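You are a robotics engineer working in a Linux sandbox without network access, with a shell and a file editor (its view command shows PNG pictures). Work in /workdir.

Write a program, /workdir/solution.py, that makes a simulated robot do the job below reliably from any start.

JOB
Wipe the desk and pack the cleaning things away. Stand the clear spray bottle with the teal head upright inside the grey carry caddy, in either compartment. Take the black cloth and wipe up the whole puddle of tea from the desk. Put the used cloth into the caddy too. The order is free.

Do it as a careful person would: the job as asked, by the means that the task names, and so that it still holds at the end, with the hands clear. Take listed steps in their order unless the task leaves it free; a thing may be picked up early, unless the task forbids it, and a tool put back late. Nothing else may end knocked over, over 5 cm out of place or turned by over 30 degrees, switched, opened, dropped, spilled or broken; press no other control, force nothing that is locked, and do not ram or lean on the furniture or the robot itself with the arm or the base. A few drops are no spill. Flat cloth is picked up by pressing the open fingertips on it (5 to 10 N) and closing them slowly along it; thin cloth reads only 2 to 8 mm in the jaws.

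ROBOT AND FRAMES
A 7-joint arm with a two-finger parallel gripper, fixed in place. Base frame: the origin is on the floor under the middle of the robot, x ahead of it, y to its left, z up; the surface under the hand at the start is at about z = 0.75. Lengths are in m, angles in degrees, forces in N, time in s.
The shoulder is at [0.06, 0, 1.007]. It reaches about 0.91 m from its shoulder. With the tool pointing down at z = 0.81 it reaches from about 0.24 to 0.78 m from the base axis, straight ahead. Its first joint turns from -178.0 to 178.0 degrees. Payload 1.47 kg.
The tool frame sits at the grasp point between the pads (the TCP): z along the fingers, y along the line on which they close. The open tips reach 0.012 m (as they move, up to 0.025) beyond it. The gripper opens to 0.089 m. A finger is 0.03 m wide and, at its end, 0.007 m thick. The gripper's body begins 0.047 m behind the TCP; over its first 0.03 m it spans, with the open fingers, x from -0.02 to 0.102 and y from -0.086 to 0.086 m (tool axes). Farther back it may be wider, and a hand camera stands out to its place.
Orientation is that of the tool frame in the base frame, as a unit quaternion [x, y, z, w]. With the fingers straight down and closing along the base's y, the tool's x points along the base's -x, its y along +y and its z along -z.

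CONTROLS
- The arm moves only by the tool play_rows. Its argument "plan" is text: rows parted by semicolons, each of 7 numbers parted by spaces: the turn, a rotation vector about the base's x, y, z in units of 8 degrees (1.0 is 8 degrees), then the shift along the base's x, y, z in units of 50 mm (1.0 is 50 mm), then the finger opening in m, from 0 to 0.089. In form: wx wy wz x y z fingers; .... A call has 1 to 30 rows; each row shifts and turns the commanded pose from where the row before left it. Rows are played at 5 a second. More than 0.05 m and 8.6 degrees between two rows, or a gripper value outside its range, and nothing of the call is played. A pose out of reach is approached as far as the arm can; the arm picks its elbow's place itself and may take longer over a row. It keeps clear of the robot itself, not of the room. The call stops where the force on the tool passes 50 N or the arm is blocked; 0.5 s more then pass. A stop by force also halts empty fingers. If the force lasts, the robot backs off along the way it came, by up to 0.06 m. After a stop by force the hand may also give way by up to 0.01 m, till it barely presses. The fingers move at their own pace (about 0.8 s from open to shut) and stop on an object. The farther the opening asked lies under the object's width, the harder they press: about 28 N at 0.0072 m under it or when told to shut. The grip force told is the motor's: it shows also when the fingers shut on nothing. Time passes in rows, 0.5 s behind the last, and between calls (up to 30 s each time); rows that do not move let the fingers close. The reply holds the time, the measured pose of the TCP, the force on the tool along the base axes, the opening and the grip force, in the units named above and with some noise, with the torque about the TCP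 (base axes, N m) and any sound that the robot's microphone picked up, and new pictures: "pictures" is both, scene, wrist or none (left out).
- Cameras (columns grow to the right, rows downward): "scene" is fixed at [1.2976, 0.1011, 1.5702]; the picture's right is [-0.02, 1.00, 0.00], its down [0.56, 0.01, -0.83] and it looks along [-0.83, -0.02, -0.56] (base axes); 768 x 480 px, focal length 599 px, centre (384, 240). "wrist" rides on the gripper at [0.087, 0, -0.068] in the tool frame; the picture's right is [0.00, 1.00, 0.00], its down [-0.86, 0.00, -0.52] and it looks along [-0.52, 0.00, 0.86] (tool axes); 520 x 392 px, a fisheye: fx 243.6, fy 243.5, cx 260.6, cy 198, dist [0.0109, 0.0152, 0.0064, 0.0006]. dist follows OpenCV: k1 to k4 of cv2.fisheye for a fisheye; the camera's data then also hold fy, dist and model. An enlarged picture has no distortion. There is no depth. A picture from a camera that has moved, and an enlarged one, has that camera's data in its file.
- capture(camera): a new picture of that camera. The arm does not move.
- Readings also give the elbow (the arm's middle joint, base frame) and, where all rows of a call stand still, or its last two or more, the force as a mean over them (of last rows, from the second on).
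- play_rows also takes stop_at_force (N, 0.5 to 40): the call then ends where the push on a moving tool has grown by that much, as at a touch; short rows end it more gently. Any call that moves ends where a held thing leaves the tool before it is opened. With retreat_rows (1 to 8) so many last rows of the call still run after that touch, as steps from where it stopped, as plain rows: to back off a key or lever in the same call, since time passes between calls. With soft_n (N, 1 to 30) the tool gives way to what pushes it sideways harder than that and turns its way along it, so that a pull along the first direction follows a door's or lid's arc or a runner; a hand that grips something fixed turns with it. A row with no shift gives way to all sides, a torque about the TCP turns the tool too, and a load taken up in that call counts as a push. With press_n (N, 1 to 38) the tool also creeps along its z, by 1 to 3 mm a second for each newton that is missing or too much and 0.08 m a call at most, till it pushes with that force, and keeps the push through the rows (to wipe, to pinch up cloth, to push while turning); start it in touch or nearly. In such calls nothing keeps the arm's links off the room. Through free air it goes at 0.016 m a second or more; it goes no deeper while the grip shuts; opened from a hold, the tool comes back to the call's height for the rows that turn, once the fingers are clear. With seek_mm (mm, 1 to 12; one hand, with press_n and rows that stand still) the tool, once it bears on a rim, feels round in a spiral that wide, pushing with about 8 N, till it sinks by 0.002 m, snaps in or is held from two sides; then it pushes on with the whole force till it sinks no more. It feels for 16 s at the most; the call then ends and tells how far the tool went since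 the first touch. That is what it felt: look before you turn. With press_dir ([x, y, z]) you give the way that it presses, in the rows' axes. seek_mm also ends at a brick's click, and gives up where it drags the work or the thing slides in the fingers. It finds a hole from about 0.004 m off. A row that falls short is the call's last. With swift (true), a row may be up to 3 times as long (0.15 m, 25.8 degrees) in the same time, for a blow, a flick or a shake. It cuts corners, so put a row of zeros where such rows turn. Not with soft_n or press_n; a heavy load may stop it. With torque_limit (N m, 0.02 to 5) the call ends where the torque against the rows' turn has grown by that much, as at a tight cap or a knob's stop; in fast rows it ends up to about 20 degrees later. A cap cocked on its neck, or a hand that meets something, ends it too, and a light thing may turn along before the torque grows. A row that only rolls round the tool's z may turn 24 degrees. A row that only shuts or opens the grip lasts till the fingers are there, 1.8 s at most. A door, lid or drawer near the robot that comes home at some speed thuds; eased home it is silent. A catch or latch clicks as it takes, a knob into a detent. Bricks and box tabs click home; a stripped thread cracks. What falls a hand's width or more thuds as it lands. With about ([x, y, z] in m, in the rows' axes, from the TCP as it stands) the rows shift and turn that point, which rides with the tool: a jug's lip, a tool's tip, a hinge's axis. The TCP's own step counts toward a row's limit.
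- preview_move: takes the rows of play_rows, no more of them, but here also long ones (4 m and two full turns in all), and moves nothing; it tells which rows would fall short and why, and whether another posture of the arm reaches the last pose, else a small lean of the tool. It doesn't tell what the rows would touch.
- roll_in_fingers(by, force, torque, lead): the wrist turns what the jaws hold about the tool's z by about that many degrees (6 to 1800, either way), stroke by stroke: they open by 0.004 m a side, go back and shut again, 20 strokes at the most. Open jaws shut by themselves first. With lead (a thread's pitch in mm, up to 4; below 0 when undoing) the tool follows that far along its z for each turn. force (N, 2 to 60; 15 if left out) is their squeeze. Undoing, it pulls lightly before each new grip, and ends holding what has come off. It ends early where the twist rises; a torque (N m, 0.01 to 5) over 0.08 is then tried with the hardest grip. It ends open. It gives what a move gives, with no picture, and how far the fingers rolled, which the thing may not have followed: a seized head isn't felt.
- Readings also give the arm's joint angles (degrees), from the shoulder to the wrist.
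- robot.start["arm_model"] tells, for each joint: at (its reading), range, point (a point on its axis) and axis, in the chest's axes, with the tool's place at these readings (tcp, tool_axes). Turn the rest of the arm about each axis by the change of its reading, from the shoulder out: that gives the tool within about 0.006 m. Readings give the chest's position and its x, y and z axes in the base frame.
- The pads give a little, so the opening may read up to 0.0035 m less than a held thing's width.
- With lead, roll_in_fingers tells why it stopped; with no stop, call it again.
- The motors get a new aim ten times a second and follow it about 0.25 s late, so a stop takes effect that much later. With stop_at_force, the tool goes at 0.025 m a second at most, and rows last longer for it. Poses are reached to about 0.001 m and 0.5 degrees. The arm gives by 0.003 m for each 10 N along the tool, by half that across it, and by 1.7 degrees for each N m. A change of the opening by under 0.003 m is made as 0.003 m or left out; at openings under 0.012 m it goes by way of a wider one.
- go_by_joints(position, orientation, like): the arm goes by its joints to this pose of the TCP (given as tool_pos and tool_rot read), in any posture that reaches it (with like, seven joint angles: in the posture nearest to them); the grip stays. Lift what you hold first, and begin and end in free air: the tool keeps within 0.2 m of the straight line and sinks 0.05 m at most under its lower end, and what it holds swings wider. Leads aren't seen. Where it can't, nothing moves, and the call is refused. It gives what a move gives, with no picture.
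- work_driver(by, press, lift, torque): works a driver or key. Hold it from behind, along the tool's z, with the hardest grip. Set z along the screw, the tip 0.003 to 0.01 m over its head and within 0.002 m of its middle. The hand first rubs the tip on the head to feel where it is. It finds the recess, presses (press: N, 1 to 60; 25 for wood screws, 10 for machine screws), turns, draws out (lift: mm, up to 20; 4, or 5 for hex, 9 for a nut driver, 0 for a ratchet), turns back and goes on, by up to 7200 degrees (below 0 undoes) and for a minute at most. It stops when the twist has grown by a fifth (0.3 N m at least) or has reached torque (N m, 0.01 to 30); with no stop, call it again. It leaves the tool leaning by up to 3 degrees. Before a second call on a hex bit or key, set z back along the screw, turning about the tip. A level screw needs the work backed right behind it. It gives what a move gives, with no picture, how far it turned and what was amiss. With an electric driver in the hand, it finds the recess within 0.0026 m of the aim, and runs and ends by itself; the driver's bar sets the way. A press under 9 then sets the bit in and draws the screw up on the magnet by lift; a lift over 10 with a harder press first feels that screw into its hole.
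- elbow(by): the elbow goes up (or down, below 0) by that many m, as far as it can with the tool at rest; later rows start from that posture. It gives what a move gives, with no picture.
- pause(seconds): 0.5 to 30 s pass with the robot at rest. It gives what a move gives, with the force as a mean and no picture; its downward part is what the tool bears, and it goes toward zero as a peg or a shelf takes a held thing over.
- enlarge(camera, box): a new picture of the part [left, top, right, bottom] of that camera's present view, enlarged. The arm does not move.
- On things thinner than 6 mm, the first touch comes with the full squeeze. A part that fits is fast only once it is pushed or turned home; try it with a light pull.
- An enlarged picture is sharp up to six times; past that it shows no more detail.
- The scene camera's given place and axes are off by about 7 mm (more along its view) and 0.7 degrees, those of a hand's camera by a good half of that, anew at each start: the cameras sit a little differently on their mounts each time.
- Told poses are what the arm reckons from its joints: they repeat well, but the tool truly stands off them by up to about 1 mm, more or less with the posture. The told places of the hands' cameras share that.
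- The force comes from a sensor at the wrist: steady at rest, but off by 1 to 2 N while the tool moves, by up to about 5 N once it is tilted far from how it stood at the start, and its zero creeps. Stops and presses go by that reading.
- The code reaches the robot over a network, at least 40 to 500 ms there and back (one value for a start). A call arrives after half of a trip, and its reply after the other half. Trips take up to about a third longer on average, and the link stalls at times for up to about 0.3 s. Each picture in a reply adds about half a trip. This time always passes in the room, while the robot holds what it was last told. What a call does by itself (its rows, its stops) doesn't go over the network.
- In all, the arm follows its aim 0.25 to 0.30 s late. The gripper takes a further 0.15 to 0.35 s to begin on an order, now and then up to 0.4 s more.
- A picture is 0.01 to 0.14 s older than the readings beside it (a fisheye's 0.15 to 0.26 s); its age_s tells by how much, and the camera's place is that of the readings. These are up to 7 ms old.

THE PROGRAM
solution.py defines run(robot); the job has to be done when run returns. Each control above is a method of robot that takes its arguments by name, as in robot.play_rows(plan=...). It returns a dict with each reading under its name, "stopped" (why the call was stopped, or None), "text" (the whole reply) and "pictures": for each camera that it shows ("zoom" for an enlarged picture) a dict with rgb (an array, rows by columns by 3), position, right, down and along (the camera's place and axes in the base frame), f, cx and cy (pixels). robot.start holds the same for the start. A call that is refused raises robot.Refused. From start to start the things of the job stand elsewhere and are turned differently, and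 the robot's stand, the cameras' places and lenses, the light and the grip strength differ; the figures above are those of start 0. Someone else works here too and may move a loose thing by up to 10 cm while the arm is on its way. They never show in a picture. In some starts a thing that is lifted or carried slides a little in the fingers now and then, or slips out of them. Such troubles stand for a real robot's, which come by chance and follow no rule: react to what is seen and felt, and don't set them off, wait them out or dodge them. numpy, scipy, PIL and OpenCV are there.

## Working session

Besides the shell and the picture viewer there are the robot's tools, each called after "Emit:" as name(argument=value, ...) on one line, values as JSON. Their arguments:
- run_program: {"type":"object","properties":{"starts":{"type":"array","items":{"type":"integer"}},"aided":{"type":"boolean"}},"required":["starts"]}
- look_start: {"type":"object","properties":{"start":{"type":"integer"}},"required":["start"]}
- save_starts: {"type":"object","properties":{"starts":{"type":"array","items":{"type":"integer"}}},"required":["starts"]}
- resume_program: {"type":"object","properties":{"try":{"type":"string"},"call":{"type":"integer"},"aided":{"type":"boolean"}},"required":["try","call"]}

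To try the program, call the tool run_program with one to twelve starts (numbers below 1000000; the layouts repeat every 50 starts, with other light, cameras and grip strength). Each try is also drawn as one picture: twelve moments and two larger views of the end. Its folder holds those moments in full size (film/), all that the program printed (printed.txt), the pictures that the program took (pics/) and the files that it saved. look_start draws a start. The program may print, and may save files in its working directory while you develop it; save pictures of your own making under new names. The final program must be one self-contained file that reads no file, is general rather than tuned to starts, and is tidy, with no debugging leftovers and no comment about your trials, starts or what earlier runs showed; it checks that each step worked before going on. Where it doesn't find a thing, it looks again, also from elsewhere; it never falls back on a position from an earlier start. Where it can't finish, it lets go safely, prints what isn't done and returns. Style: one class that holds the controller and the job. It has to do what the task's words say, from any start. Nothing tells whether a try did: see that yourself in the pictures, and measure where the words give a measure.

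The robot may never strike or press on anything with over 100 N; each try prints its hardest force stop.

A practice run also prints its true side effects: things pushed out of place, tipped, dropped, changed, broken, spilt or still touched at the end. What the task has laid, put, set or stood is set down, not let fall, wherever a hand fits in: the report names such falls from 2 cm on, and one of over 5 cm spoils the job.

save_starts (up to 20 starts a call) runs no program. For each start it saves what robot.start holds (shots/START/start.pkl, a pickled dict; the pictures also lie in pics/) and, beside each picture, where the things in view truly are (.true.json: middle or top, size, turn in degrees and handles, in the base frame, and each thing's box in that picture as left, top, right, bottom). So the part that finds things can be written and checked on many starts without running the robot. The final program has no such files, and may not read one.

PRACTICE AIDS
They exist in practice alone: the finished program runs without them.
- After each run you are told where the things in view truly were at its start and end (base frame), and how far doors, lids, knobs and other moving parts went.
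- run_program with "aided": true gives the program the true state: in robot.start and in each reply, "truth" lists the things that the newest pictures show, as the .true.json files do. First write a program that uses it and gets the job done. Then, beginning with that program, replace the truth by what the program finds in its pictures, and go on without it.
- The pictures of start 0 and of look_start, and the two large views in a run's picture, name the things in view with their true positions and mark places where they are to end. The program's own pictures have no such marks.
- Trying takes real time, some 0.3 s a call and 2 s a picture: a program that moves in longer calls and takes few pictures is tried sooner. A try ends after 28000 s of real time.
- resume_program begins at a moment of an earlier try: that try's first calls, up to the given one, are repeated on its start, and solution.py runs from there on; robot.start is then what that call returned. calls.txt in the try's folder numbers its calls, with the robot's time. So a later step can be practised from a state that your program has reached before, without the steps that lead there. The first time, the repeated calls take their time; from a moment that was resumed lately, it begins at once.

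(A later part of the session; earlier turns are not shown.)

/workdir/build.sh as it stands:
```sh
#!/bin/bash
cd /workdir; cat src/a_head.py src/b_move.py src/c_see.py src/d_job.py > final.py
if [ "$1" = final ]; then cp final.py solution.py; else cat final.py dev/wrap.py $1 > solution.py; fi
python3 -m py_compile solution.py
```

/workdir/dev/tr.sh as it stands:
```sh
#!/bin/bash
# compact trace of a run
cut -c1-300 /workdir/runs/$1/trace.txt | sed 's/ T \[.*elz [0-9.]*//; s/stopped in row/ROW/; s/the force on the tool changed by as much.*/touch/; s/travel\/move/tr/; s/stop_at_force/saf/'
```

```bash
cd /workdir; cat dev/logv.py; python3 dev/logv.py 600 2 014_start163:16,20; grep -n "raise_bottle\|FAULT\|TRUTH spray\|lower_bottle" runs/014_start157/trace.txt | cut -c1-230 | head -70
```

```text
import sys; sys.path.insert(0,'/workdir/dev')
from util import *
# usage: logv.py height cols run[:i,j,k] ...
H=int(sys.argv[1]); cols=int(sys.argv[2]); ims=[];lb=[]
for a in sys.argv[3:]:
    r,_,sel=a.partition(':'); L=pickle.load(open('/workdir/runs/'+r+'/log.pkl','rb'))
    idx=range(len(L)) if not sel else ([int(x) for x in sel.split(',')] if sel[0] in '-0123456789' else [i for i,(t,l) in enumerate(L) if sel in t])
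    for i in idx:
        t,l=L[i]
        for k,c in l['pictures'].items():
            im=bgr(c); s=min(H/im.shape[0],H*1.33/im.shape[1]); ims.append(cv2.resize(im,None,fx=s,fy=s,interpolation=cv2.INTER_AREA)); lb.append('%s:%d %s'%(r.split('start')[1],i,t.split('/')[0]))
mont(ims,'/workdir/v/a.png',cols,1,lb)
3:    TRUTH spray bottle [0.814, 0.119, 0.85] -71.0 0 None
67:142.1 pack_bottle/lower_bottle/go_over_caddy/travel/move  0.732 0.103 1.241 -9 45 -0 F [-3.0, 0.3, -1.4] o 0.0249 25.6 T [-0.01, -0.23, 0.0] q [-14, 16, 34, 74, -33, 54, 35] elz 1.28  
68:FAULT drop lower_bottle 8
69:147.4 pack_bottle/lower_bottle/go_over_caddy/travel/move  0.611 0.314 1.238 55 45 -0 F [-1.2, 1.1, -0.5] o 0.0 20.6 T [-0.07, -0.12, -0.17] q [-29, 9, 58, 85, 17, 51, -35] elz 1.29  
74:    TRUTH spray bottle [0.78, 0.215, 0.777] 61.0 95 None
83:164.1 pack_bottle/raise_bottle/set_grip  0.420 0.001 1.250 0 32 0 F [-1.9, 0.6, 0.4] o 0.0885 0.1 T [-0.09, -0.21, -0.07] q [-21, -42, 11, 117, 14, 73, -12] elz 1.26  
84:167.9 pack_bottle/raise_bottle/find_bottle/search/travel/move  0.797 0.129 1.003 10 24 -0 F [-1.3, 0.6, 0.4] o 0.0885 0.1 T [-0.09, -0.15, -0.07] q [-5, 42, 25, 62, -21, 55, 10] elz 1.19  
85:  pic 16 pack_bottle/raise_bottle/find_bottle/search/look
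88:171.9 pack_bottle/raise_bottle/travel/move  0.756 0.232 0.888 -30 35 0 F [-1.8, -0.2, 0.4] o 0.0885 0.1 T [0.03, -0.19, 0.07] q [22, 44, 3, 75, -43, 47, 80] elz 1.18  
89:173.9 pack_bottle/raise_bottle/move  0.795 0.208 0.822 -30 35 0 F [-1.9, 0.0, 0.6] o 0.0885 0.1 T [0.03, -0.2, 0.07] q [20, 56, 2, 65, -42, 44, 78] elz 1.13  
90:177.1 pack_bottle/raise_bottle/feel {'stop_at_force': 6.0} 0.821 0.194 0.783 -30 35 -0 F [-1.9, -0.5, 0.9] o 0.0885 0.1 T [0.1, -0.16, 0.1] q [19, 66, 1, 54, -41, 43, 76] elz 1.08  
91:181.5 pack_bottle/raise_bottle/clasp_bottle/set_grip  0.820 0.194 0.783 -30 35 -0 F [-1.1, -1.0, 3.3] o 0.0663 26.8 T [0.04, -0.1, 0.12] q [19, 66, 1, 54, -41, 43, 76] elz 1.08  
92:183.2 pack_bottle/raise_bottle/rise/move  0.820 0.194 0.842 -30 35 -0 F [-2.1, -0.7, -0.3] o 0.0 7.5 T [0.07, -0.26, 0.12] q [19, 60, 2, 56, -40, 47, 73] elz 1.11 stopped in row 4: the held thing left the tool; the commanded po
97:    TRUTH spray bottle [0.784, 0.216, 0.777] 62.0 95 None
106:204.0 pack_bottle/raise_bottle/set_grip  0.420 0.001 1.249 -0 32 0 F [-1.9, 0.5, 0.2] o 0.0885 0.1 T [-0.06, -0.22, -0.05] q [0, -40, 0, 117, 0, 72, 0] elz 1.26  
107:207.8 pack_bottle/raise_bottle/find_bottle/search/travel/move  0.801 0.130 1.003 10 24 -0 F [-1.4, 0.5, 0.3] o 0.0885 0.0 T [-0.08, -0.17, -0.05] q [7, 41, 6, 62, -5, 54, 2] elz 1.19  
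108:  pic 20 pack_bottle/raise_bottle/find_bottle/search/look
111:211.8 pack_bottle/raise_bottle/travel/move  0.758 0.233 0.888 -30 35 0 F [-2.0, 0.0, 0.7] o 0.0885 0.0 T [0.02, -0.19, 0.07] q [38, 46, -19, 75, -22, 42, 71] elz 1.18  
112:213.9 pack_bottle/raise_bottle/move  0.799 0.210 0.823 -30 35 -0 F [-1.7, -0.1, 0.9] o 0.0885 0.0 T [0.04, -0.15, 0.06] q [32, 58, -18, 64, -20, 39, 68] elz 1.12  
113:217.0 pack_bottle/raise_bottle/feel {'stop_at_force': 6.0} 0.824 0.197 0.782 -30 35 -0 F [-1.9, -0.2, 0.9] o 0.0885 0.0 T [0.05, -0.18, 0.08] q [28, 68, -17, 53, -19, 40, 66] elz 1.07  
114:221.4 pack_bottle/raise_bottle/clasp_bottle/set_grip  0.824 0.197 0.783 -29 35 -0 F [-1.4, -0.9, 3.0] o 0.0657 23.3 T [0.01, -0.13, 0.12] q [28, 68, -17, 53, -19, 40, 66] elz 1.07  
115:223.5 pack_bottle/raise_bottle/rise/move  0.824 0.197 0.844 -29 35 -0 F [-1.7, -0.4, 0.1] o 0.0501 27.3 T [0.04, -0.2, 0.09] q [28, 62, -17, 54, -18, 44, 64] elz 1.10 stopped in row 4: the held thing left the tool; the command
123:    TRUTH spray bottle [0.765, 0.237, 0.777] 57.0 95 None
132:251.2 pack_bottle/raise_bottle/set_grip  0.420 -0.001 1.250 0 32 0 F [-1.9, 0.5, 0.3] o 0.0888 0.0 T [-0.08, -0.22, -0.06] q [17, -41, -9, 116, -10, 73, 8] elz 1.26  
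133:254.9 pack_bottle/raise_bottle/find_bottle/search/travel/move  0.793 0.143 1.004 11 22 -0 F [-1.4, 0.6, 0.4] o 0.0888 0.0 T [-0.1, -0.16, -0.07] q [16, 42, -9, 59, 7, 58, -3] elz 1.19  
134:  pic 24 pack_bottle/raise_bottle/find_bottle/search/look
137:258.9 pack_bottle/raise_bottle/travel/move  0.737 0.251 0.888 -32 35 0 F [-1.7, -0.6, 0.4] o 0.0888 0.0 T [0.08, -0.18, 0.1] q [52, 48, -36, 78, -6, 42, 66] elz 1.17  
138:260.9 pack_bottle/raise_bottle/move  0.776 0.226 0.823 -32 35 -0 F [-1.8, 0.0, 0.7] o 0.0888 0.0 T [0.02, -0.17, 0.06] q [44, 59, -33, 70, -4, 38, 65] elz 1.12  
139:263.8 pack_bottle/raise_bottle/feel {'stop_at_force': 6.0} 0.800 0.211 0.782 -32 35 -0 F [-1.5, -0.2, 0.4] o 0.0888 0.1 T [0.03, -0.17, 0.07] q [39, 67, -31, 61, -3, 38, 64] elz 1.08  
140:268.5 pack_bottle/raise_bottle/clasp_bottle/set_grip  0.801 0.210 0.784 -32 35 0 F [-1.6, -1.1, 4.4] o 0.066 26.5 T [0.12, -0.16, 0.07] q [39, 66, -31, 62, -3, 37, 64] elz 1.08  
141:270.5 pack_bottle/raise_bottle/rise/move  0.800 0.210 0.849 -32 35 0 F [-2.2, -0.3, -0.1] o 0.0492 27.1 T [0.05, -0.15, 0.11] q [40, 60, -32, 63, -4, 42, 61] elz 1.11  
142:275.2 pack_bottle/raise_bottle/travel/move  0.551 -0.199 1.000 -18 35 -0 F [-2.1, -0.2, -2.0] o 0.0396 27.6 T [-0.04, -0.36, 0.05] q [34, -16, -56, 135, -26, 20, 14] elz 1.30  
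143:278.8 pack_bottle/raise_bottle/move  0.550 -0.200 0.817 -18 35 0 F [-1.6, 0.4, -0.1] o 0.0324 27.7 T [-0.02, -0.13, -0.01] q [149, -17, -176, 142, -17, -15, 9] elz 1.27  
144:280.9 pack_bottle/raise_bottle/feel {'stop_at_force': 3.0} 0.550 -0.200 0.797 -18 35 0 F [-2.4, 0.0, 1.2] o 0.0321 25.8 T [-0.03, -0.2, 0.03] q [150, -21, -176, 142, -11, -18, 3] elz 1.26 stopped in row 2: the force on the too
145:284.3 pack_bottle/raise_bottle/let_go/set_grip  0.550 -0.200 0.797 -18 35 -0 F [-1.9, 0.0, 0.7] o 0.0885 0.2 T [0.01, -0.18, 0.03] q [150, -21, -176, 142, -11, -18, 3] elz 1.26  
146:287.0 pack_bottle/raise_bottle/move  0.495 -0.182 0.878 -18 35 -0 F [-2.1, 0.1, 0.5] o 0.0885 0.1 T [-0.02, -0.22, 0.02] q [52, -7, -87, 149, -56, -4, 39] elz 1.30  
147:290.8 pack_bottle/raise_bottle/rise/move  0.495 -0.182 1.121 -18 35 -0 F [-1.8, 0.4, 0.4] o 0.0885 0.0 T [-0.06, -0.19, -0.01] q [36, -41, -46, 128, -42, 52, 25] elz 1.25  
149:    TRUTH spray bottle [0.477, -0.177, 0.777] 72.0 95 None
153:296.1 pack_bottle/raise_bottle/set_grip  0.579 -0.205 1.006 -22 20 -0 F [-1.2, 0.0, 0.2] o 0.0885 0.0 T [-0.02, -0.16, 0.01] q [78, -17, -94, 114, -25, 46, 17] elz 1.29  
154:297.7 pack_bottle/raise_bottle/find_bottle/search/travel/move  0.535 -0.187 1.006 -22 20 0 F [-1.1, -0.1, 0.4] o 0.0885 0.0 T [0.01, -0.14, 0.01] q [52, -21, -68, 124, -28, 47, 20] elz 1.29  
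155:  pic 26 pack_bottle/raise_bottle/find_bottle/search/look
158:302.2 pack_bottle/raise_bottle/find_bottle/search/travel/move  0.421 -0.001 1.250 0 32 0 F [-1.7, -0.1, 0.1] o 0.0885 0.0 T [0.0, -0.21, -0.02] q [44, -46, -21, 115, -28, 79, 23] elz 1.25  
159:  pic 27 pack_bottle/raise_bottle/find_bottle/search/look
162:307.4 pack_bottle/raise_bottle/travel/move  0.535 -0.200 0.910 -14 -10 0 F [1.0, 0.1, 0.1] o 0.0885 0.0 T [-0.01, 0.14, 0.01] q [109, -33, -119, 98, -29, 77, 11] elz 1.24  
163:309.5 pack_bottle/raise_bottle/move  0.522 -0.197 0.831 -14 -10 0 F [1.2, 0.0, 0.1] o 0.0885 0.1 T [-0.02, 0.17, 0.01] q [109, -37, -124, 107, -34, 66, 14] elz 1.22  
164:312.5 pack_bottle/raise_bottle/feel {'stop_at_force': 6.0} 0.514 -0.194 0.782 -14 -10 0 F [0.8, 0.3, 0.2] o 0.0885 0.5 T [0.06, 0.1, -0.02] q [110, -41, -126, 110, -38, 61, 17] elz 1.21  
165:316.6 pack_bottle/raise_bottle/clasp_bottle/set_grip  0.513 -0.195 0.783 -14 -10 -0 F [1.9, -0.6, 2.9] o 0.0693 24.6 T [-0.03, 0.21, 0.0] q [110, -41, -126, 110, -39, 60, 18] elz 1.21  
166:318.6 pack_bottle/raise_bottle/rise/move  0.513 -0.195 0.849 -14 -10 0 F [1.4, 0.0, -2.5] o 0.0579 26.9 T [-0.05, 0.03, 0.01] q [106, -34, -121, 109, -32, 67, 14] elz 1.24  
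167:321.1 pack_bottle/raise_bottle/travel/move  0.551 -0.200 1.001 -18 -10 -0 F [1.0, -0.1, -2.2] o 0.0576 25.1 T [-0.07, -0.04, 0.0] q [113, -32, -118, 84, -26, 91, 13] elz 1.24  
168:327.2 pack_bottle/raise_bottle/move  0.680 -0.199 0.939 -18 80 -0 F [-5.6, -0.3, 14.1] o 0.0336 27.3 T [0.1, 0.34, 0.22] q [88, -74, -99, 123, -173, 45, 103] elz 1.08  
169:328.5 pack_bottle/raise_bottle/feel {'stop_at_force': 3.0} 0.680 -0.200 0.939 -18 80 0 F [-3.2, -0.7, 1.5] o 0.0336 27.2 T [0.07, 0.03, 0.22] q [88, -74, -99, 123, -173, 45, 102] elz 1.08 stopped in row 1: the force on the too
170:331.9 pack_bottle/raise_bottle/let_go/set_grip  0.680 -0.200 0.939 -18 80 0 F [-3.9, -0.4, 1.2] o 0.0888 0.0 T [0.05, 0.07, 0.2] q [88, -74, -99, 123, -173, 45, 102] elz 1.08  
171:334.4 pack_bottle/raise_bottle/move  0.586 -0.170 0.956 -18 80 -0 F [-3.8, -0.2, 1.1] o 0.0888 0.2 T [0.05, 0.06, 0.17] q [70, -70, -92, 144, -171, 49, 104] elz 1.10  
172:337.4 pack_bottle/raise_bottle/rise/move  0.586 -0.170 1.120 -18 80 -0 F [-3.7, -0.4, 1.0] o 0.0888 0.0 T [0.05, 0.05, 0.18] q [62, -61, -68, 137, -139, 40, 90] elz 1.16  
174:    TRUTH spray bottle [0.714, -0.21, 0.85] 71.0 0 None
189:362.9 pack_bottle/lower_bottle/go_over_caddy/travel/move  0.637 -0.184 1.150 63 45 -0 F [-0.8, 1.0, -2.9] o 0.0249 27.8 T [-0.05, -0.09, -0.13] q [109, -67, -74, 60, -35, 93, -58] elz 1.14  
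190:368.2 pack_bottle/lower_bottle/go_over_caddy/travel/move  0.392 0.346 1.236 75 45 -0 F [-0.3, 1.5, -2.8] o 0.0249 26.7 T [-0.12, -0.03, -0.09] q [108, -44, -46, 114, -23, 53, -10] elz 1.24  
191:371.8 pack_bottle/lower_bottle/go_over_caddy/travel/move  0.516 0.476 1.235 105 45 0 F [0.7, 0.7, -2.6] o 0.0249 27.5 T [-0.04, 0.12, 0.1] q [43, 36, -29, 38, 62, 96, -70] elz 1.22  
192:    TRUTH spray bottle [0.517, 0.475, 1.1] 105.0 0 None
193:  pic 32 pack_bottle/lower_bottle/go_over_caddy/caddy_stayed/look
195:375.9 pack_bottle/lower_bottle/go_over_caddy/find_caddy/search/travel/move  0.625 0.267 1.206 48 45 -0 F [-2.0, 1.1, -2.8] o 0.0249 27.2 T [-0.09, -0.22, -0.25] q [60, 2, -41, 94, 30, 46, -42] elz 1.30  
196:    TRUTH spray bottle [0.626, 0.266, 1.071] 48.0 0 None
197:  pic 33 pack_bottle/lower_bottle/go_over_caddy/find_caddy/search/look
199:378.9 pack_bottle/lower_bottle/go_over_caddy/travel/move  0.625 0.267 1.240 48 45 -0 F [-2.2, 1.6, -3.2] o 0.0249 27.2 T [-0.11, -0.27, -0.3] q [59, 4, -41, 88, 29, 52, -39] elz 1.30  
200:381.9 pack_bottle/lower_bottle/go_over_caddy/travel/move  0.509 0.486 1.234 105 45 0 F [1.6, 1.1, -3.6] o 0.0249 26.9 T [-0.01, 0.21, 0.2] q [43, 37, -28, 37, 62, 96, -70] elz 1.21  
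201:    TRUTH spray bottle [0.51, 0.485, 1.1] 106.0 0 None
202:  pic 34 pack_bottle/lower_bottle/go_over_caddy/caddy_stayed/look
204:384.7 pack_bottle/lower_bottle/go_over_caddy/travel/move  0.510 0.486 1.241 105 45 0 F [1.2, 1.2, -3.3] o 0.0249 27.2 T [-0.02, 0.17, 0.16] q [41, 39, -27, 32, 62, 98, -68] elz 1.20  
205:387.1 pack_bottle/lower_bottle/go_over_caddy/travel/move  0.529 0.508 1.240 65 45 0 F [-0.9, 1.1, -2.8] o 0.0249 27.2 T [-0.07, -0.1, -0.15] q [76, 21, -44, 70, 40, 57, -37] elz 1.27  
206:389.6 pack_bottle/lower_bottle/go_over_caddy/travel/move  0.530 0.508 1.140 106 45 -0 F [1.1, 0.9, -3.0] o 0.0249 27.0 T [-0.03, 0.17, 0.14] q [50, 34, -28, 57, 60, 83, -81] elz 1.22  
```

View /workdir/v/a.png

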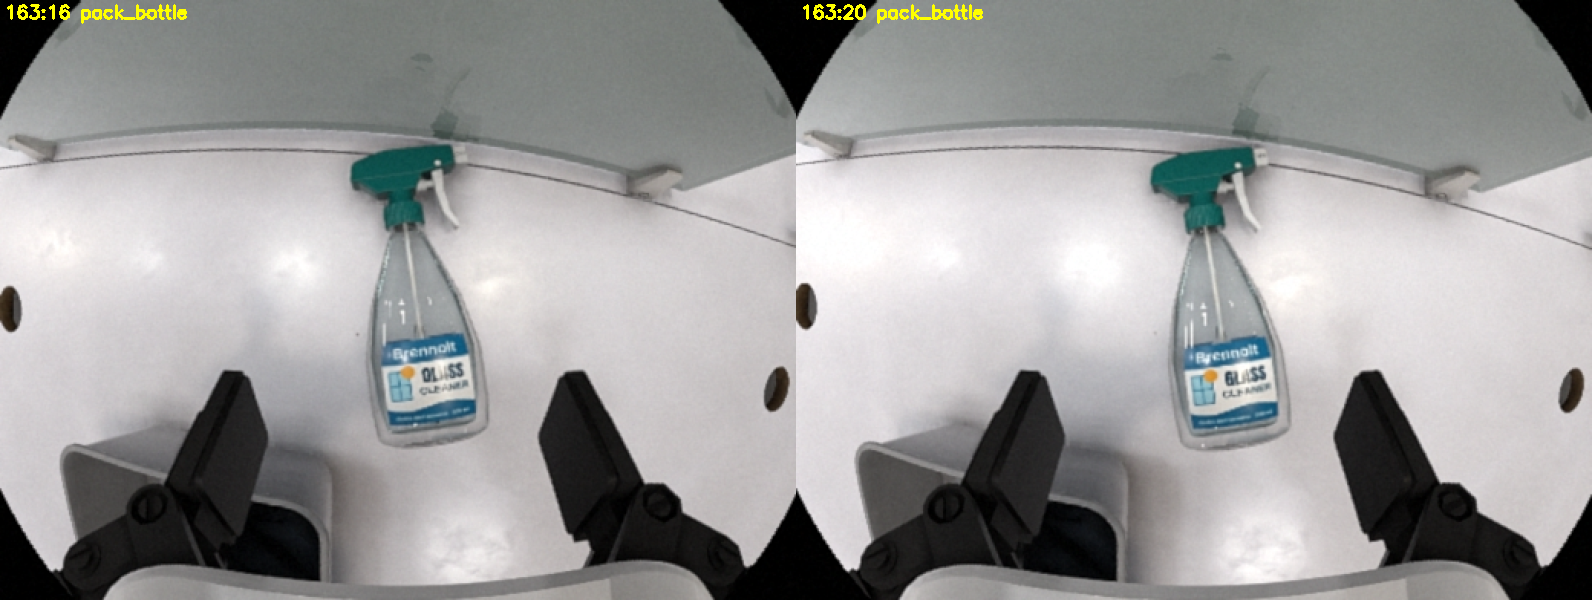

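```bash
cd /workdir; ./build.sh; tail -5 solution.py
```

```text
    try: job.run()
    except Exception as e:
        note(traceback.format_exc()); print('EXC',repr(e)[:200])
    try: Proxy().capture(camera='scene')
    finally: pickle.dump(log,open('log.pkl','wb'))
```

Emit:
run_program(starts=[20,21,22,23,24,25,26,27,28,29,30,31])

```text
start 20: the program ran to its end; ended at 176 s after 69 calls; force stops 0; side effects: none; picture: runs/015_start20/film.png
truly, at the start (base frame, m): spray bottle middle [0.814, 0.069, 0.85], turned -71.0 degrees; cleaning caddy middle [0.432, 0.388, 0.855], turned 135.0 degrees; cloth middle [0.571, -0.385, 0.752], its own corners [[0.441, -0.19, 0.751], [0.49, -0.204, 0.751], [0.795, -0.41, 0.751], [0.781, -0.328, 0.751]], 54% lying open
truly, at the end (base frame, m): spray bottle middle [0.473, 0.424, 0.854], turned 134.0 degrees; cleaning caddy middle [0.432, 0.388, 0.855], turned 135.0 degrees; cloth middle [0.394, 0.333, 0.79], its own corners [[0.35, 0.387, 0.755], [0.36, 0.379, 0.765], [0.409, 0.338, 0.755], [0.391, 0.358, 0.761]], 10% lying open
truly, parts that move: spray nozzle turns from 0 (shut) to 90 (open) degrees: 0 at the start, 0 to 0 on the way, 0 at the end; spray trigger turns from 0 (shut) to 19 (open) degrees: -0 at the start, -0 to -0 on the way, -0 at the end
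Done.

start 21: the program ran to its end; ended at 162 s after 67 calls; force stops 0; side effects: none; picture: runs/015_start21/film.png
truly, at the start (base frame, m): spray bottle middle [0.764, 0.019, 0.85], turned -71.0 degrees; cleaning caddy middle [0.363, 0.122, 0.855], turned 170.0 degrees; cloth middle [0.521, -0.436, 0.752], its own corners [[0.39, -0.24, 0.751], [0.44, -0.254, 0.751], [0.745, -0.461, 0.751], [0.731, -0.378, 0.751]], 54% lying open
truly, at the end (base frame, m): spray bottle middle [0.443, 0.166, 0.854], turned -9.0 degrees; cleaning caddy middle [0.363, 0.122, 0.855], turned 170.0 degrees; cloth middle [0.39, 0.055, 0.792], its own corners [[0.362, 0.089, 0.755], [0.352, 0.079, 0.763], [0.378, 0.07, 0.755], [0.367, 0.063, 0.765]], 10% lying open; spray nozzle middle [0.502, 0.157, 0.999], turned to 0.0 degrees (shut 0.0, open 90.0); spray head middle [0.448, 0.165, 0.888], turned -9.0 degrees; spray trigger middle [0.479, 0.161, 0.964], turned to -0.0 degrees (shut 0.0, open 19.0)
truly, parts that move: spray nozzle turns from 0 (shut) to 90 (open) degrees: 0 at the start, 0 to 0 on the way, 0 at the end; spray trigger turns from 0 (shut) to 19 (open) degrees: -0 at the start, -0 to -0 on the way, -0 at the end
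Done.

start 22: the program ran to its end; ended at 402 s after 156 calls; force stops 0; side effects: none; picture: runs/015_start22/film.png
truly, at the start (base frame, m): spray bottle middle [0.764, 0.119, 0.85], turned -71.0 degrees; cleaning caddy middle [0.436, 0.261, 0.855], turned -141.0 degrees; cloth middle [0.521, -0.336, 0.752], its own corners [[0.391, -0.14, 0.751], [0.44, -0.154, 0.751], [0.745, -0.361, 0.751], [0.731, -0.278, 0.751]], 54% lying open
truly, at the end (base frame, m): spray bottle middle [0.499, 0.242, 0.854], turned 38.0 degrees; cleaning caddy middle [0.436, 0.261, 0.855], turned -141.0 degrees; cloth middle [0.394, 0.312, 0.789], its own corners [[0.38, 0.316, 0.755], [0.366, 0.298, 0.757], [0.485, 0.309, 0.803], [0.487, 0.385, 0.756]], 11% lying open; spray head middle [0.503, 0.245, 0.888], turned 38.0 degrees; spray nozzle middle [0.546, 0.278, 0.999], turned to 0.0 degrees (shut 0.0, open 90.0); spray trigger middle [0.528, 0.264, 0.964], turned to -0.0 degrees (shut 0.0, open 19.0)
truly, parts that move: spray nozzle turns from 0 (shut) to 90 (open) degrees: 0 at the start, 0 to 0 on the way, 0 at the end; spray trigger turns from 0 (shut) to 19 (open) degrees: -0 at the start, -0 to -0 on the way, -0 at the end
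wipe_up: the cloth did not come down on the desk
wipe_up: the cloth did not come down on the desk
wipe_up: the cloth did not come down on the desk
wipe_up: the cloth did not come down on the desk
wipe_up: the cloth did not come down on the desk
Not done: wiping up the tea

start 23: the program ran to its end; ended at 193 s after 79 calls; force stops 0; side effects: none; picture: runs/015_start23/film.png
truly, at the start (base frame, m): spray bottle middle [0.814, 0.069, 0.85], turned -71.0 degrees; cleaning caddy middle [0.388, 0.322, 0.855], turned -105.0 degrees; cloth middle [0.571, -0.386, 0.752], its own corners [[0.441, -0.19, 0.751], [0.49, -0.204, 0.751], [0.795, -0.411, 0.751], [0.781, -0.328, 0.751]], 54% lying open
truly, at the end (base frame, m): spray bottle middle [0.436, 0.31, 0.854], turned 74.0 degrees; cleaning caddy middle [0.388, 0.322, 0.855], turned -105.0 degrees; cloth middle [0.328, 0.328, 0.788], its own corners [[0.309, 0.268, 0.755], [0.312, 0.321, 0.758], [0.299, 0.362, 0.755], [0.299, 0.335, 0.755]], 12% lying open; spray head middle [0.437, 0.315, 0.888], turned 74.0 degrees; spray nozzle middle [0.452, 0.367, 0.999], turned to 0.0 degrees (shut 0.0, open 90.0); spray trigger middle [0.445, 0.345, 0.964], turned to -0.0 degrees (shut 0.0, open 19.0)
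truly, parts that move: spray nozzle turns from 0 (shut) to 90 (open) degrees: 0 at the start, 0 to 0 on the way, 0 at the end; spray trigger turns from 0 (shut) to 19 (open) degrees: -0 at the start, -0 to -0 on the way, -0 at the end
pack_bottle: the bottle slipped out of the fingers
Done.

start 24: the program ran to its end; ended at 164 s after 70 calls; force stops 0; side effects: none; picture: runs/015_start24/film.png
truly, at the start (base frame, m): spray bottle middle [0.814, 0.019, 0.85], turned -71.0 degrees; cleaning caddy middle [0.608, 0.403, 0.855], turned -86.0 degrees; cloth middle [0.571, -0.436, 0.752], its own corners [[0.44, -0.24, 0.751], [0.49, -0.254, 0.751], [0.795, -0.461, 0.751], [0.781, -0.378, 0.751]], 54% lying open
truly, at the end (base frame, m): spray bottle middle [0.659, 0.416, 0.854], turned 83.0 degrees; cleaning caddy middle [0.608, 0.403, 0.855], turned -86.0 degrees; cloth middle [0.538, 0.387, 0.789], its own corners [[0.523, 0.355, 0.755], [0.509, 0.366, 0.755], [0.541, 0.454, 0.755], [0.533, 0.384, 0.755]], 10% lying open
truly, parts that move: spray nozzle turns from 0 (shut) to 90 (open) degrees: 0 at the start, 0 to 0 on the way, 0 at the end; spray trigger turns from 0 (shut) to 19 (open) degrees: -0 at the start, -0 to -0 on the way, -0 at the end
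Done.

start 25: the program ran to its end; ended at 164 s after 67 calls; force stops 0; side effects: none; picture: runs/015_start25/film.png
truly, at the start (base frame, m): spray bottle middle [0.764, 0.019, 0.85], turned -71.0 degrees; cleaning caddy middle [0.483, 0.285, 0.855], turned 61.0 degrees; cloth middle [0.521, -0.435, 0.752], its own corners [[0.391, -0.24, 0.751], [0.44, -0.254, 0.751], [0.745, -0.46, 0.751], [0.731, -0.378, 0.751]], 54% lying open
truly, at the end (base frame, m): spray bottle middle [0.532, 0.258, 0.854], turned 61.0 degrees; cleaning caddy middle [0.483, 0.285, 0.855], turned 61.0 degrees; cloth middle [0.43, 0.315, 0.786], its own corners [[0.386, 0.297, 0.756], [0.409, 0.311, 0.755], [0.402, 0.314, 0.755], [0.39, 0.308, 0.765]], 10% lying open; spray head middle [0.534, 0.263, 0.888], turned 61.0 degrees; spray nozzle middle [0.56, 0.31, 0.999], turned to 0.0 degrees (shut 0.0, open 90.0); spray trigger middle [0.549, 0.29, 0.964], turned to -0.0 degrees (shut 0.0, open 19.0)
truly, parts that move: spray nozzle turns from 0 (shut) to 90 (open) degrees: 0 at the start, 0 to 0 on the way, 0 at the end; spray trigger turns from 0 (shut) to 19 (open) degrees: -0 at the start, -0 to -0 on the way, -0 at the end
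Done.

start 26: the program ran to its end; ended at 168 s after 70 calls; force stops 0; side effects: none; picture: runs/015_start26/film.png
truly, at the start (base frame, m): spray bottle middle [0.764, 0.119, 0.85], turned -71.0 degrees; cleaning caddy middle [0.477, 0.526, 0.855], turned -51.0 degrees; cloth middle [0.521, -0.335, 0.752], its own corners [[0.391, -0.14, 0.751], [0.44, -0.154, 0.751], [0.745, -0.36, 0.751], [0.731, -0.278, 0.751]], 54% lying open
truly, at the end (base frame, m): spray bottle middle [0.435, 0.493, 0.854], turned 131.0 degrees; cleaning caddy middle [0.477, 0.526, 0.855], turned -51.0 degrees; cloth middle [0.541, 0.556, 0.784], its own corners [[0.523, 0.524, 0.763], [0.515, 0.49, 0.766], [0.504, 0.547, 0.755], [0.517, 0.533, 0.755]], 12% lying open
truly, parts that move: spray nozzle turns from 0 (shut) to 90 (open) degrees: 0 at the start, 0 to 0 on the way, 0 at the end; spray trigger turns from 0 (shut) to 19 (open) degrees: -0 at the start, -0 to -0 on the way, -0 at the end
Done.

start 27: the program ran to its end; ended at 152 s after 66 calls; force stops 0; side effects: none; picture: runs/015_start27/film.png
truly, at the start (base frame, m): spray bottle middle [0.814, 0.069, 0.85], turned -71.0 degrees; cleaning caddy middle [0.536, 0.398, 0.855], turned 165.0 degrees; cloth middle [0.571, -0.386, 0.752], its own corners [[0.441, -0.19, 0.751], [0.49, -0.204, 0.751], [0.795, -0.411, 0.751], [0.781, -0.328, 0.751]], 54% lying open
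truly, at the end (base frame, m): spray bottle middle [0.55, 0.449, 0.854], turned -16.0 degrees; cleaning caddy middle [0.536, 0.398, 0.855], turned 165.0 degrees; cloth middle [0.526, 0.33, 0.789], its own corners [[0.492, 0.393, 0.755], [0.512, 0.384, 0.757], [0.563, 0.384, 0.755], [0.601, 0.355, 0.755]], 12% lying open
truly, parts that move: spray nozzle turns from 0 (shut) to 90 (open) degrees: 0 at the start, 0 to 0 on the way, 0 at the end; spray trigger turns from 0 (shut) to 19 (open) degrees: -0 at the start, -0 to -0 on the way, -0 at the end
Done.

start 28: the program ran to its end; ended at 154 s after 62 calls; force stops 0; side effects: none; picture: runs/015_start28/film.png
truly, at the start (base frame, m): spray bottle middle [0.764, 0.019, 0.85], turned -71.0 degrees; cleaning caddy middle [0.592, 0.378, 0.855], turned 57.0 degrees; cloth middle [0.521, -0.436, 0.752], its own corners [[0.39, -0.24, 0.751], [0.44, -0.254, 0.751], [0.745, -0.461, 0.751], [0.731, -0.378, 0.751]], 54% lying open
truly, at the end (base frame, m): spray bottle middle [0.635, 0.346, 0.854], turned 56.0 degrees; cleaning caddy middle [0.592, 0.378, 0.855], turned 57.0 degrees; cloth middle [0.526, 0.404, 0.786], its own corners [[0.486, 0.389, 0.755], [0.518, 0.384, 0.755], [0.487, 0.42, 0.755], [0.518, 0.404, 0.755]], 10% lying open
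truly, parts that move: spray nozzle turns from 0 (shut) to 90 (open) degrees: 0 at the start, 0 to 0 on the way, 0 at the end; spray trigger turns from 0 (shut) to 19 (open) degrees: -0 at the start, -0 to -0 on the way, -0 at the end
Done.

start 29: the program ran to its end; ended at 161 s after 66 calls; force stops 0; side effects: none; picture: runs/015_start29/film.png
truly, at the start (base frame, m): spray bottle middle [0.814, 0.019, 0.85], turned -71.0 degrees; cleaning caddy middle [0.421, 0.416, 0.855], turned 4.0 degrees; cloth middle [0.571, -0.435, 0.752], its own corners [[0.441, -0.24, 0.751], [0.49, -0.254, 0.751], [0.795, -0.46, 0.751], [0.781, -0.378, 0.751]], 54% lying open
truly, at the end (base frame, m): spray bottle middle [0.419, 0.479, 0.854], turned 5.0 degrees; cleaning caddy middle [0.421, 0.416, 0.855], turned 4.0 degrees; cloth middle [0.417, 0.355, 0.791], its own corners [[0.331, 0.366, 0.756], [0.364, 0.386, 0.755], [0.436, 0.389, 0.755], [0.396, 0.404, 0.758]], 10% lying open
truly, parts that move: spray nozzle turns from 0 (shut) to 90 (open) degrees: 0 at the start, 0 to 0 on the way, 0 at the end; spray trigger turns from 0 (shut) to 19 (open) degrees: -0 at the start, -0 to -0 on the way, -0 at the end
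Done.

start 30: the program ran to its end; ended at 149 s after 62 calls; force stops 0; side effects: none; picture: runs/015_start30/film.png
truly, at the start (base frame, m): spray bottle middle [0.764, 0.119, 0.85], turned -71.0 degrees; cleaning caddy middle [0.434, 0.203, 0.855], turned 172.0 degrees; cloth middle [0.521, -0.336, 0.752], its own corners [[0.391, -0.14, 0.751], [0.44, -0.154, 0.751], [0.745, -0.361, 0.751], [0.731, -0.278, 0.751]], 54% lying open
truly, at the end (base frame, m): spray bottle middle [0.441, 0.251, 0.854], turned -7.0 degrees; cleaning caddy middle [0.434, 0.203, 0.855], turned 172.0 degrees; cloth middle [0.412, 0.152, 0.785], its own corners [[0.33, 0.185, 0.755], [0.359, 0.165, 0.761], [0.467, 0.19, 0.755], [0.41, 0.183, 0.755]], 11% lying open; spray nozzle middle [0.5, 0.244, 0.999], turned to 0.0 degrees (shut 0.0, open 90.0); spray head middle [0.446, 0.251, 0.888], turned -7.0 degrees; spray trigger middle [0.477, 0.247, 0.964], turned to -0.0 degrees (shut 0.0, open 19.0)
truly, parts that move: spray nozzle turns from 0 (shut) to 90 (open) degrees: 0 at the start, 0 to 0 on the way, 0 at the end; spray trigger turns from 0 (shut) to 19 (open) degrees: -0 at the start, -0 to -0 on the way, -0 at the end
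Done.

start 31: the program ran to its end; ended at 162 s after 61 calls; force stops 0; side effects: none; picture: runs/015_start31/film.png
truly, at the start (base frame, m): spray bottle middle [0.764, 0.069, 0.85], turned -71.0 degrees; cleaning caddy middle [0.551, 0.361, 0.855], turned 177.0 degrees; cloth middle [0.521, -0.386, 0.752], its own corners [[0.391, -0.19, 0.751], [0.44, -0.204, 0.751], [0.745, -0.411, 0.751], [0.731, -0.328, 0.751]], 54% lying open
truly, at the end (base frame, m): spray bottle middle [0.559, 0.414, 0.854], turned -2.0 degrees; cleaning caddy middle [0.551, 0.361, 0.855], turned 177.0 degrees; cloth middle [0.536, 0.301, 0.787], its own corners [[0.52, 0.342, 0.755], [0.514, 0.31, 0.755], [0.532, 0.337, 0.755], [0.501, 0.349, 0.772]], 10% lying open
truly, parts that move: spray nozzle turns from 0 (shut) to 90 (open) degrees: 0 at the start, 0 to 0 on the way, 0 at the end; spray trigger turns from 0 (shut) to 19 (open) degrees: -0 at the start, -0 to -0 on the way, -0 at the end
Done.
```

```bash
cd /workdir; dev/tr.sh 015_start23 | tail -62; ls runs/015_start23; cat runs/015_start23/printed.txt
```

```text
    see_caddy [0.393, 0.326, 74.588]
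  pic 8 pack_bottle/bottle_packed/look
    see_packed_cloth {-1: 0.0, 0: 0.0, 1: 0.0149}
113.1 pack_bottle/bottle_packed/find_bottle/search/tr  0.604 0.048 1.192 5 39 -0 F [1.1, 0.8, 0.7] o 0.0888 0.1  
  pic 9 pack_bottle/bottle_packed/find_bottle/search/look
    see_standing_bottle [0.822, 0.07, 0.75] -71 fit 0.94
115.2 pack_bottle/pick_bottle/set_grip  0.604 0.048 1.192 5 39 -0 F [1.1, 0.8, 0.5] o 0.0888 0.1  
117.8 pack_bottle/pick_bottle/tr  0.773 0.130 1.064 -51 45 -0 F [0.5, -0.3, -1.1] o 0.0888 0.0  
  pic 10 pack_bottle/pick_bottle/confirm_bottle/look
    see_standing_bottle [0.818, 0.065, 0.75] -70 fit 0.90
120.2 pack_bottle/pick_bottle/move  0.794 0.099 1.029 -54 45 0 F [0.6, 0.0, -0.9] o 0.0888 0.1  
  pic 11 pack_bottle/pick_bottle/confirm_bottle/look
    see_standing_bottle [0.817, 0.067, 0.75] -71 fit 0.98
122.5 pack_bottle/pick_bottle/move  0.817 0.067 0.986 -51 45 0 F [0.6, 0.1, -1.5] o 0.0888 0.0  
  pic 12 pack_bottle/pick_bottle/confirm_bottle/look
    see_standing_bottle [0.817, 0.067, 0.75] -71 fit 0.95
127.0 pack_bottle/pick_bottle/clasp_bottle/set_grip  0.817 0.067 0.987 -51 45 -0 F [1.1, -0.3, 1.5] o 0.0248 27.7  
129.2 pack_bottle/pick_bottle/move  0.817 0.067 1.012 -51 45 -0 F [0.1, -0.6, 0.9] o 0.0248 28.2  
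131.2 pack_bottle/lower_bottle/go_over_caddy/tr  0.721 0.130 1.067 -19 45 0 F [1.0, 0.8, 0.1] o 0.0 22.2 ROW 5: the held thing left the tool; the commanded pose is now the measured one 
134.6 recover/let_go/set_grip  0.721 0.130 1.067 -19 45 0 F [0.8, 0.4, -0.2] o 0.0301 0.1  
136.6 recover/rise/move  0.721 0.130 1.150 -19 45 0 F [0.9, 0.5, -0.2] o 0.0301 0.2  
    recover None
139.8 pack_bottle/bottle_packed/find_caddy/search/tr  0.351 0.285 1.206 45 20 -0 F [0.2, 1.0, 1.0] o 0.0301 0.1  
  pic 13 pack_bottle/bottle_packed/find_caddy/search/look
    see_caddy [0.395, 0.326, 74.718]
  pic 14 pack_bottle/bottle_packed/look
    see_packed_cloth {-1: 0.0, 0: 0.0, 1: 0.0151}
144.0 pack_bottle/bottle_packed/find_bottle/search/tr  0.420 -0.000 1.250 -0 32 0 F [0.6, 0.5, 0.5] o 0.0301 0.1  
  pic 15 pack_bottle/bottle_packed/find_bottle/search/look
    see_standing_bottle [0.799, 0.086, 0.75] -30 fit 0.96
147.1 pack_bottle/pick_bottle/set_grip  0.420 0.000 1.250 -0 32 0 F [0.6, 0.6, 0.6] o 0.0888 0.1  
150.4 pack_bottle/pick_bottle/tr  0.732 0.126 1.063 -30 45 -0 F [0.9, -0.1, 0.0] o 0.0888 0.1  
  pic 16 pack_bottle/pick_bottle/confirm_bottle/look
    see_standing_bottle [0.793, 0.086, 0.75] -34 fit 0.98
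152.8 pack_bottle/pick_bottle/move  0.757 0.108 1.028 -34 45 0 F [0.8, -0.1, -0.2] o 0.0888 0.1  
  pic 17 pack_bottle/pick_bottle/confirm_bottle/look
    see_standing_bottle [0.791, 0.086, 0.75] -33 fit 0.98
155.2 pack_bottle/pick_bottle/move  0.792 0.086 0.986 -33 45 -0 F [1.0, 0.2, -0.4] o 0.0888 0.1  
  pic 18 pack_bottle/pick_bottle/confirm_bottle/look
    see_standing_bottle [0.791, 0.086, 0.75] -34 fit 0.97
160.9 pack_bottle/pick_bottle/clasp_bottle/set_grip  0.792 0.086 0.986 -33 45 -0 F [1.0, 0.2, -0.4] o 0.0248 26.9  
162.6 pack_bottle/pick_bottle/move  0.791 0.086 1.011 -33 45 -0 F [0.4, 0.5, -3.1] o 0.0248 27.0  
166.9 pack_bottle/lower_bottle/go_over_caddy/tr  0.450 0.311 1.235 75 45 -0 F [0.3, 1.4, -0.3] o 0.0248 27.5  
  pic 19 pack_bottle/lower_bottle/go_over_caddy/caddy_stayed/look
    see_caddy [0.385, 0.332, 74.078]
169.7 pack_bottle/lower_bottle/go_over_caddy/tr  0.439 0.317 1.140 74 45 0 F [0.4, 1.5, -0.3] o 0.0248 26.9  
  pic 20 pack_bottle/lower_bottle/go_over_caddy/caddy_stayed/look
    see_caddy [0.384, 0.333, 74.289]
171.9 pack_bottle/lower_bottle/move  0.439 0.318 1.140 74 45 0 F [0.1, 1.7, -0.2] o 0.0248 27.5  
179.0 pack_bottle/lower_bottle/feel {'saf': 3.0} 0.436 0.319 0.993 74 45 -0 F [0.1, 1.5, 0.0] o 0.0248 27.1 ROW 9: touch
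182.2 pack_bottle/lower_bottle/let_go/set_grip  0.437 0.318 0.992 74 45 -0 F [0.0, 1.5, 2.1] o 0.0701 0.1  
184.4 pack_bottle/lower_bottle/move  0.431 0.298 1.094 74 45 -0 F [0.0, 1.3, 2.1] o 0.0701 0.2  
186.4 pack_bottle/bottle_packed/find_caddy/search/tr  0.344 0.292 1.207 46 20 -0 F [0.2, 1.5, 0.8] o 0.0701 0.1  
  pic 21 pack_bottle/bottle_packed/find_caddy/search/look
    see_caddy [0.396, 0.327, 74.81]
  pic 22 pack_bottle/bottle_packed/look
    see_packed_cloth {-1: 0.0, 0: 0.0, 1: 0.0154}
189.7 pack_bottle/bottle_packed/find_bottle/search/tr  0.267 0.172 1.192 40 40 0 F [1.0, 1.3, 1.9] o 0.0701 0.0  
  pic 23 pack_bottle/bottle_packed/find_bottle/search/look
    see_standing_bottle [0.446, 0.318, 0.75] 73 fit 0.96
192.4 withdraw/tr  0.420 0.000 1.250 0 32 0 F [0.6, 0.7, 0.5] o 0.0701 0.1  
  pic 24 
calls.txt
film
film.png
log.pkl
pics
printed.txt
solution.py
trace.txt
pack_bottle: the bottle slipped out of the fingers
Done.
```

```bash
cd /workdir; dev/tr.sh 015_start22 | head -70
```

```text
5.5 survey/move  0.420 0.001 1.249 360 -0 0 F [-0.1, -0.1, -0.4] o 0.0888 0.1  
7.4 survey/move  0.420 0.001 1.250 0 32 -0 F [0.0, -0.4, 0.2] o 0.0888 0.1  
  pic 0 survey/look
    see_caddy [0.44, 0.263, 38.81]
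    see_standing_bottle [0.764, 0.119, 0.75] -76 fit 0.86
    see_cloth [0.538, -0.332, 0.75] 148 area 0.085
10.0 wipe_up/pick_cloth/set_grip  0.420 0.001 1.250 0 32 -0 F [-0.2, -0.6, 0.3] o 0.0888 0.0  
12.6 wipe_up/pick_cloth/find_cloth/search/tr  0.490 -0.300 1.206 -35 20 -0 F [-0.4, -0.5, 0.2] o 0.0888 0.0  
  pic 1 wipe_up/pick_cloth/find_cloth/search/look
    see_cloth [0.526, -0.332, 0.75] 153 area 0.090
15.7 wipe_up/pick_cloth/tr  0.526 -0.332 0.879 -27 0 -0 F [0.2, -0.1, 0.1] o 0.0888 0.0  
  pic 2 wipe_up/pick_cloth/look
    see_cloth [0.514, -0.326, 0.75] 153 area 0.078
21.7 wipe_up/pick_cloth/pinch/feel {'saf': 4.0} 0.527 -0.332 0.765 -27 -0 0 F [0.3, -0.3, 1.4] o 0.0888 0.4 ROW 7: touch
23.2 wipe_up/pick_cloth/pinch {'press_n': 7.0} 0.527 -0.333 0.764 -28 0 0 F [-0.7, 0.2, 6.8] o 0.0892 0.6  
34.9 wipe_up/pick_cloth/pinch/set_grip {'press_n': 7.0} 0.527 -0.333 0.777 -28 0 0 F [-0.5, 0.8, 8.2] o 0.0048 5.2  
38.6 wipe_up/pick_cloth/pinch/rise/move  0.526 -0.332 1.036 -28 -0 -0 F [0.0, -0.1, -0.5] o 0.004 3.2  
42.3 wipe_up/wipe/tr  0.453 -0.027 1.039 60 30 0 F [0.2, -0.1, -0.4] o 0.004 3.3  
  pic 3 wipe_up/wipe/caddy_stayed/look
    see_caddy [0.434, 0.263, 39.341]
45.7 wipe_up/wipe/move  0.453 -0.026 0.900 60 30 -0 F [-0.3, -0.2, 0.1] o 0.004 3.3  
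51.3 wipe_up/wipe/feel {'saf': 4.0} 0.453 -0.026 0.787 60 30 -0 F [0.3, 0.0, 1.7] o 0.004 3.2 ROW 7: touch
58.1 wipe_up/wipe {'press_n': 6.0} 0.488 -0.035 0.785 60 30 0 F [-0.2, -0.5, 0.2] o 0.004 3.1  
64.8 wipe_up/wipe {'press_n': 6.0} 0.466 0.019 0.782 60 30 -0 F [0.7, -0.9, 4.1] o 0.004 3.3  
66.5 wipe_up/wipe {'press_n': 6.0} 0.458 -0.018 0.781 60 30 -0 F [-0.5, 4.5, 23.0] o 0.004 3.2  
70.0 wipe_up/wipe/rise/move  0.456 -0.020 1.032 60 30 0 F [0.1, -0.2, -0.8] o 0.004 3.1  
72.8 wipe_up/tea_left/tr  0.439 -0.226 1.060 -4 10 -0 F [0.0, -0.2, -0.4] o 0.004 3.7  
  pic 4 wipe_up/tea_left/look
    tea_left [0.432, 0.093, 0.75] 52
76.4 wipe_up/wipe/tr  0.431 0.092 1.039 15 0 0 F [-0.2, 0.0, -0.4] o 0.004 3.7  
  pic 5 wipe_up/wipe/caddy_stayed/look
    see_caddy [0.433, 0.26, 40.297]
79.7 wipe_up/wipe/move  0.433 0.092 0.901 15 -0 0 F [0.1, -0.3, 2.5] o 0.004 3.4  
81.0 wipe_up/wipe/feel {'saf': 4.0} 0.433 0.092 0.899 15 0 -0 F [0.8, -0.4, 3.2] o 0.004 2.9 ROW 1: touch
84.5 recover/rise/move  0.432 0.092 1.149 15 -0 -0 F [0.0, -0.3, -0.5] o 0.004 3.8  
    recover None
87.1 wipe_up/wipe/tr  0.453 -0.026 1.040 60 30 -0 F [0.0, 0.1, -0.5] o 0.004 3.3  
  pic 6 wipe_up/wipe/caddy_stayed/look
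    see_caddy [0.434, 0.263, 39.462]
90.4 wipe_up/wipe/move  0.452 -0.026 0.899 60 30 0 F [0.0, -0.3, 0.2] o 0.004 3.7  
96.1 wipe_up/wipe/feel {'saf': 4.0} 0.453 -0.027 0.786 60 30 -0 F [0.0, -0.4, 2.6] o 0.004 3.6 ROW 7: touch
102.8 wipe_up/wipe {'press_n': 6.0} 0.488 -0.036 0.787 60 30 0 F [-0.5, -0.6, 0.3] o 0.004 3.0  
109.5 wipe_up/wipe {'press_n': 6.0} 0.464 0.016 0.786 60 30 0 F [0.5, 0.0, 1.2] o 0.004 3.3  
111.2 wipe_up/wipe {'press_n': 6.0} 0.457 -0.019 0.783 60 30 -0 F [-0.1, 4.0, 20.8] o 0.004 3.0  
114.8 wipe_up/wipe/rise/move  0.455 -0.021 1.033 60 30 0 F [0.3, -0.4, -0.5] o 0.004 3.2  
117.6 wipe_up/tea_left/tr  0.439 -0.226 1.061 -4 10 -0 F [0.2, -0.1, -0.4] o 0.004 3.7  
  pic 7 wipe_up/tea_left/look
    tea_left [0.435, 0.094, 0.75] 33
121.1 wipe_up/wipe/tr  0.435 0.095 1.039 15 0 0 F [-0.1, -0.3, -0.5] o 0.004 3.4  
  pic 8 wipe_up/wipe/caddy_stayed/look
    see_caddy [0.431, 0.26, 38.162]
124.5 wipe_up/wipe/move  0.435 0.093 0.902 15 0 -0 F [-0.1, -0.2, 3.1] o 0.004 3.4  
125.8 wipe_up/wipe/feel {'saf': 4.0} 0.436 0.094 0.901 15 0 -0 F [0.4, -0.3, 2.4] o 0.004 3.7 ROW 1: touch
129.3 recover/rise/move  0.434 0.093 1.150 15 -0 0 F [0.0, -0.4, -0.9] o 0.004 3.4  
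    recover None
131.5 wipe_up/wipe/tr  0.452 -0.027 1.039 -15 0 0 F [-0.2, -0.1, -0.7] o 0.004 3.9  
  pic 9 wipe_up/wipe/caddy_stayed/look
    see_caddy None
135.1 wipe_up/wipe/find_caddy/search/tr  0.521 0.031 1.207 35 20 -0 F [0.0, -0.4, -0.6] o 0.004 3.4  
  pic 10 wipe_up/wipe/find_caddy/search/look
    see_caddy [0.435, 0.262, 38.251]
138.7 wipe_up/wipe/tr  0.452 -0.026 1.040 -15 -0 0 F [0.2, -0.5, -0.2] o 0.004 3.4  
  pic 11 wipe_up/wipe/caddy_stayed/look
    see_caddy None
142.2 wipe_up/wipe/find_caddy/search/tr  0.524 0.031 1.206 35 20 -0 F [0.0, -0.4, -0.3] o 0.004 3.9  
  pic 12 wipe_up/wipe/find_caddy/search/look
    see_caddy [0.435, 0.261, 38.38]
145.8 wipe_up/wipe/tr  0.452 -0.026 1.040 -15 -0 0 F [-0.1, -0.3, -0.5] o 0.004 3.7  
148.3 wipe_up/wipe/move  0.454 -0.026 0.900 -15 -0 0 F [0.2, -0.3, 0.2] o 0.004 3.6  
154.1 wipe_up/wipe/feel {'saf': 4.0} 0.453 -0.026 0.784 -15 0 0 F [0.4, -0.2, 1.5] o 0.004 3.2 ROW 7: touch
```

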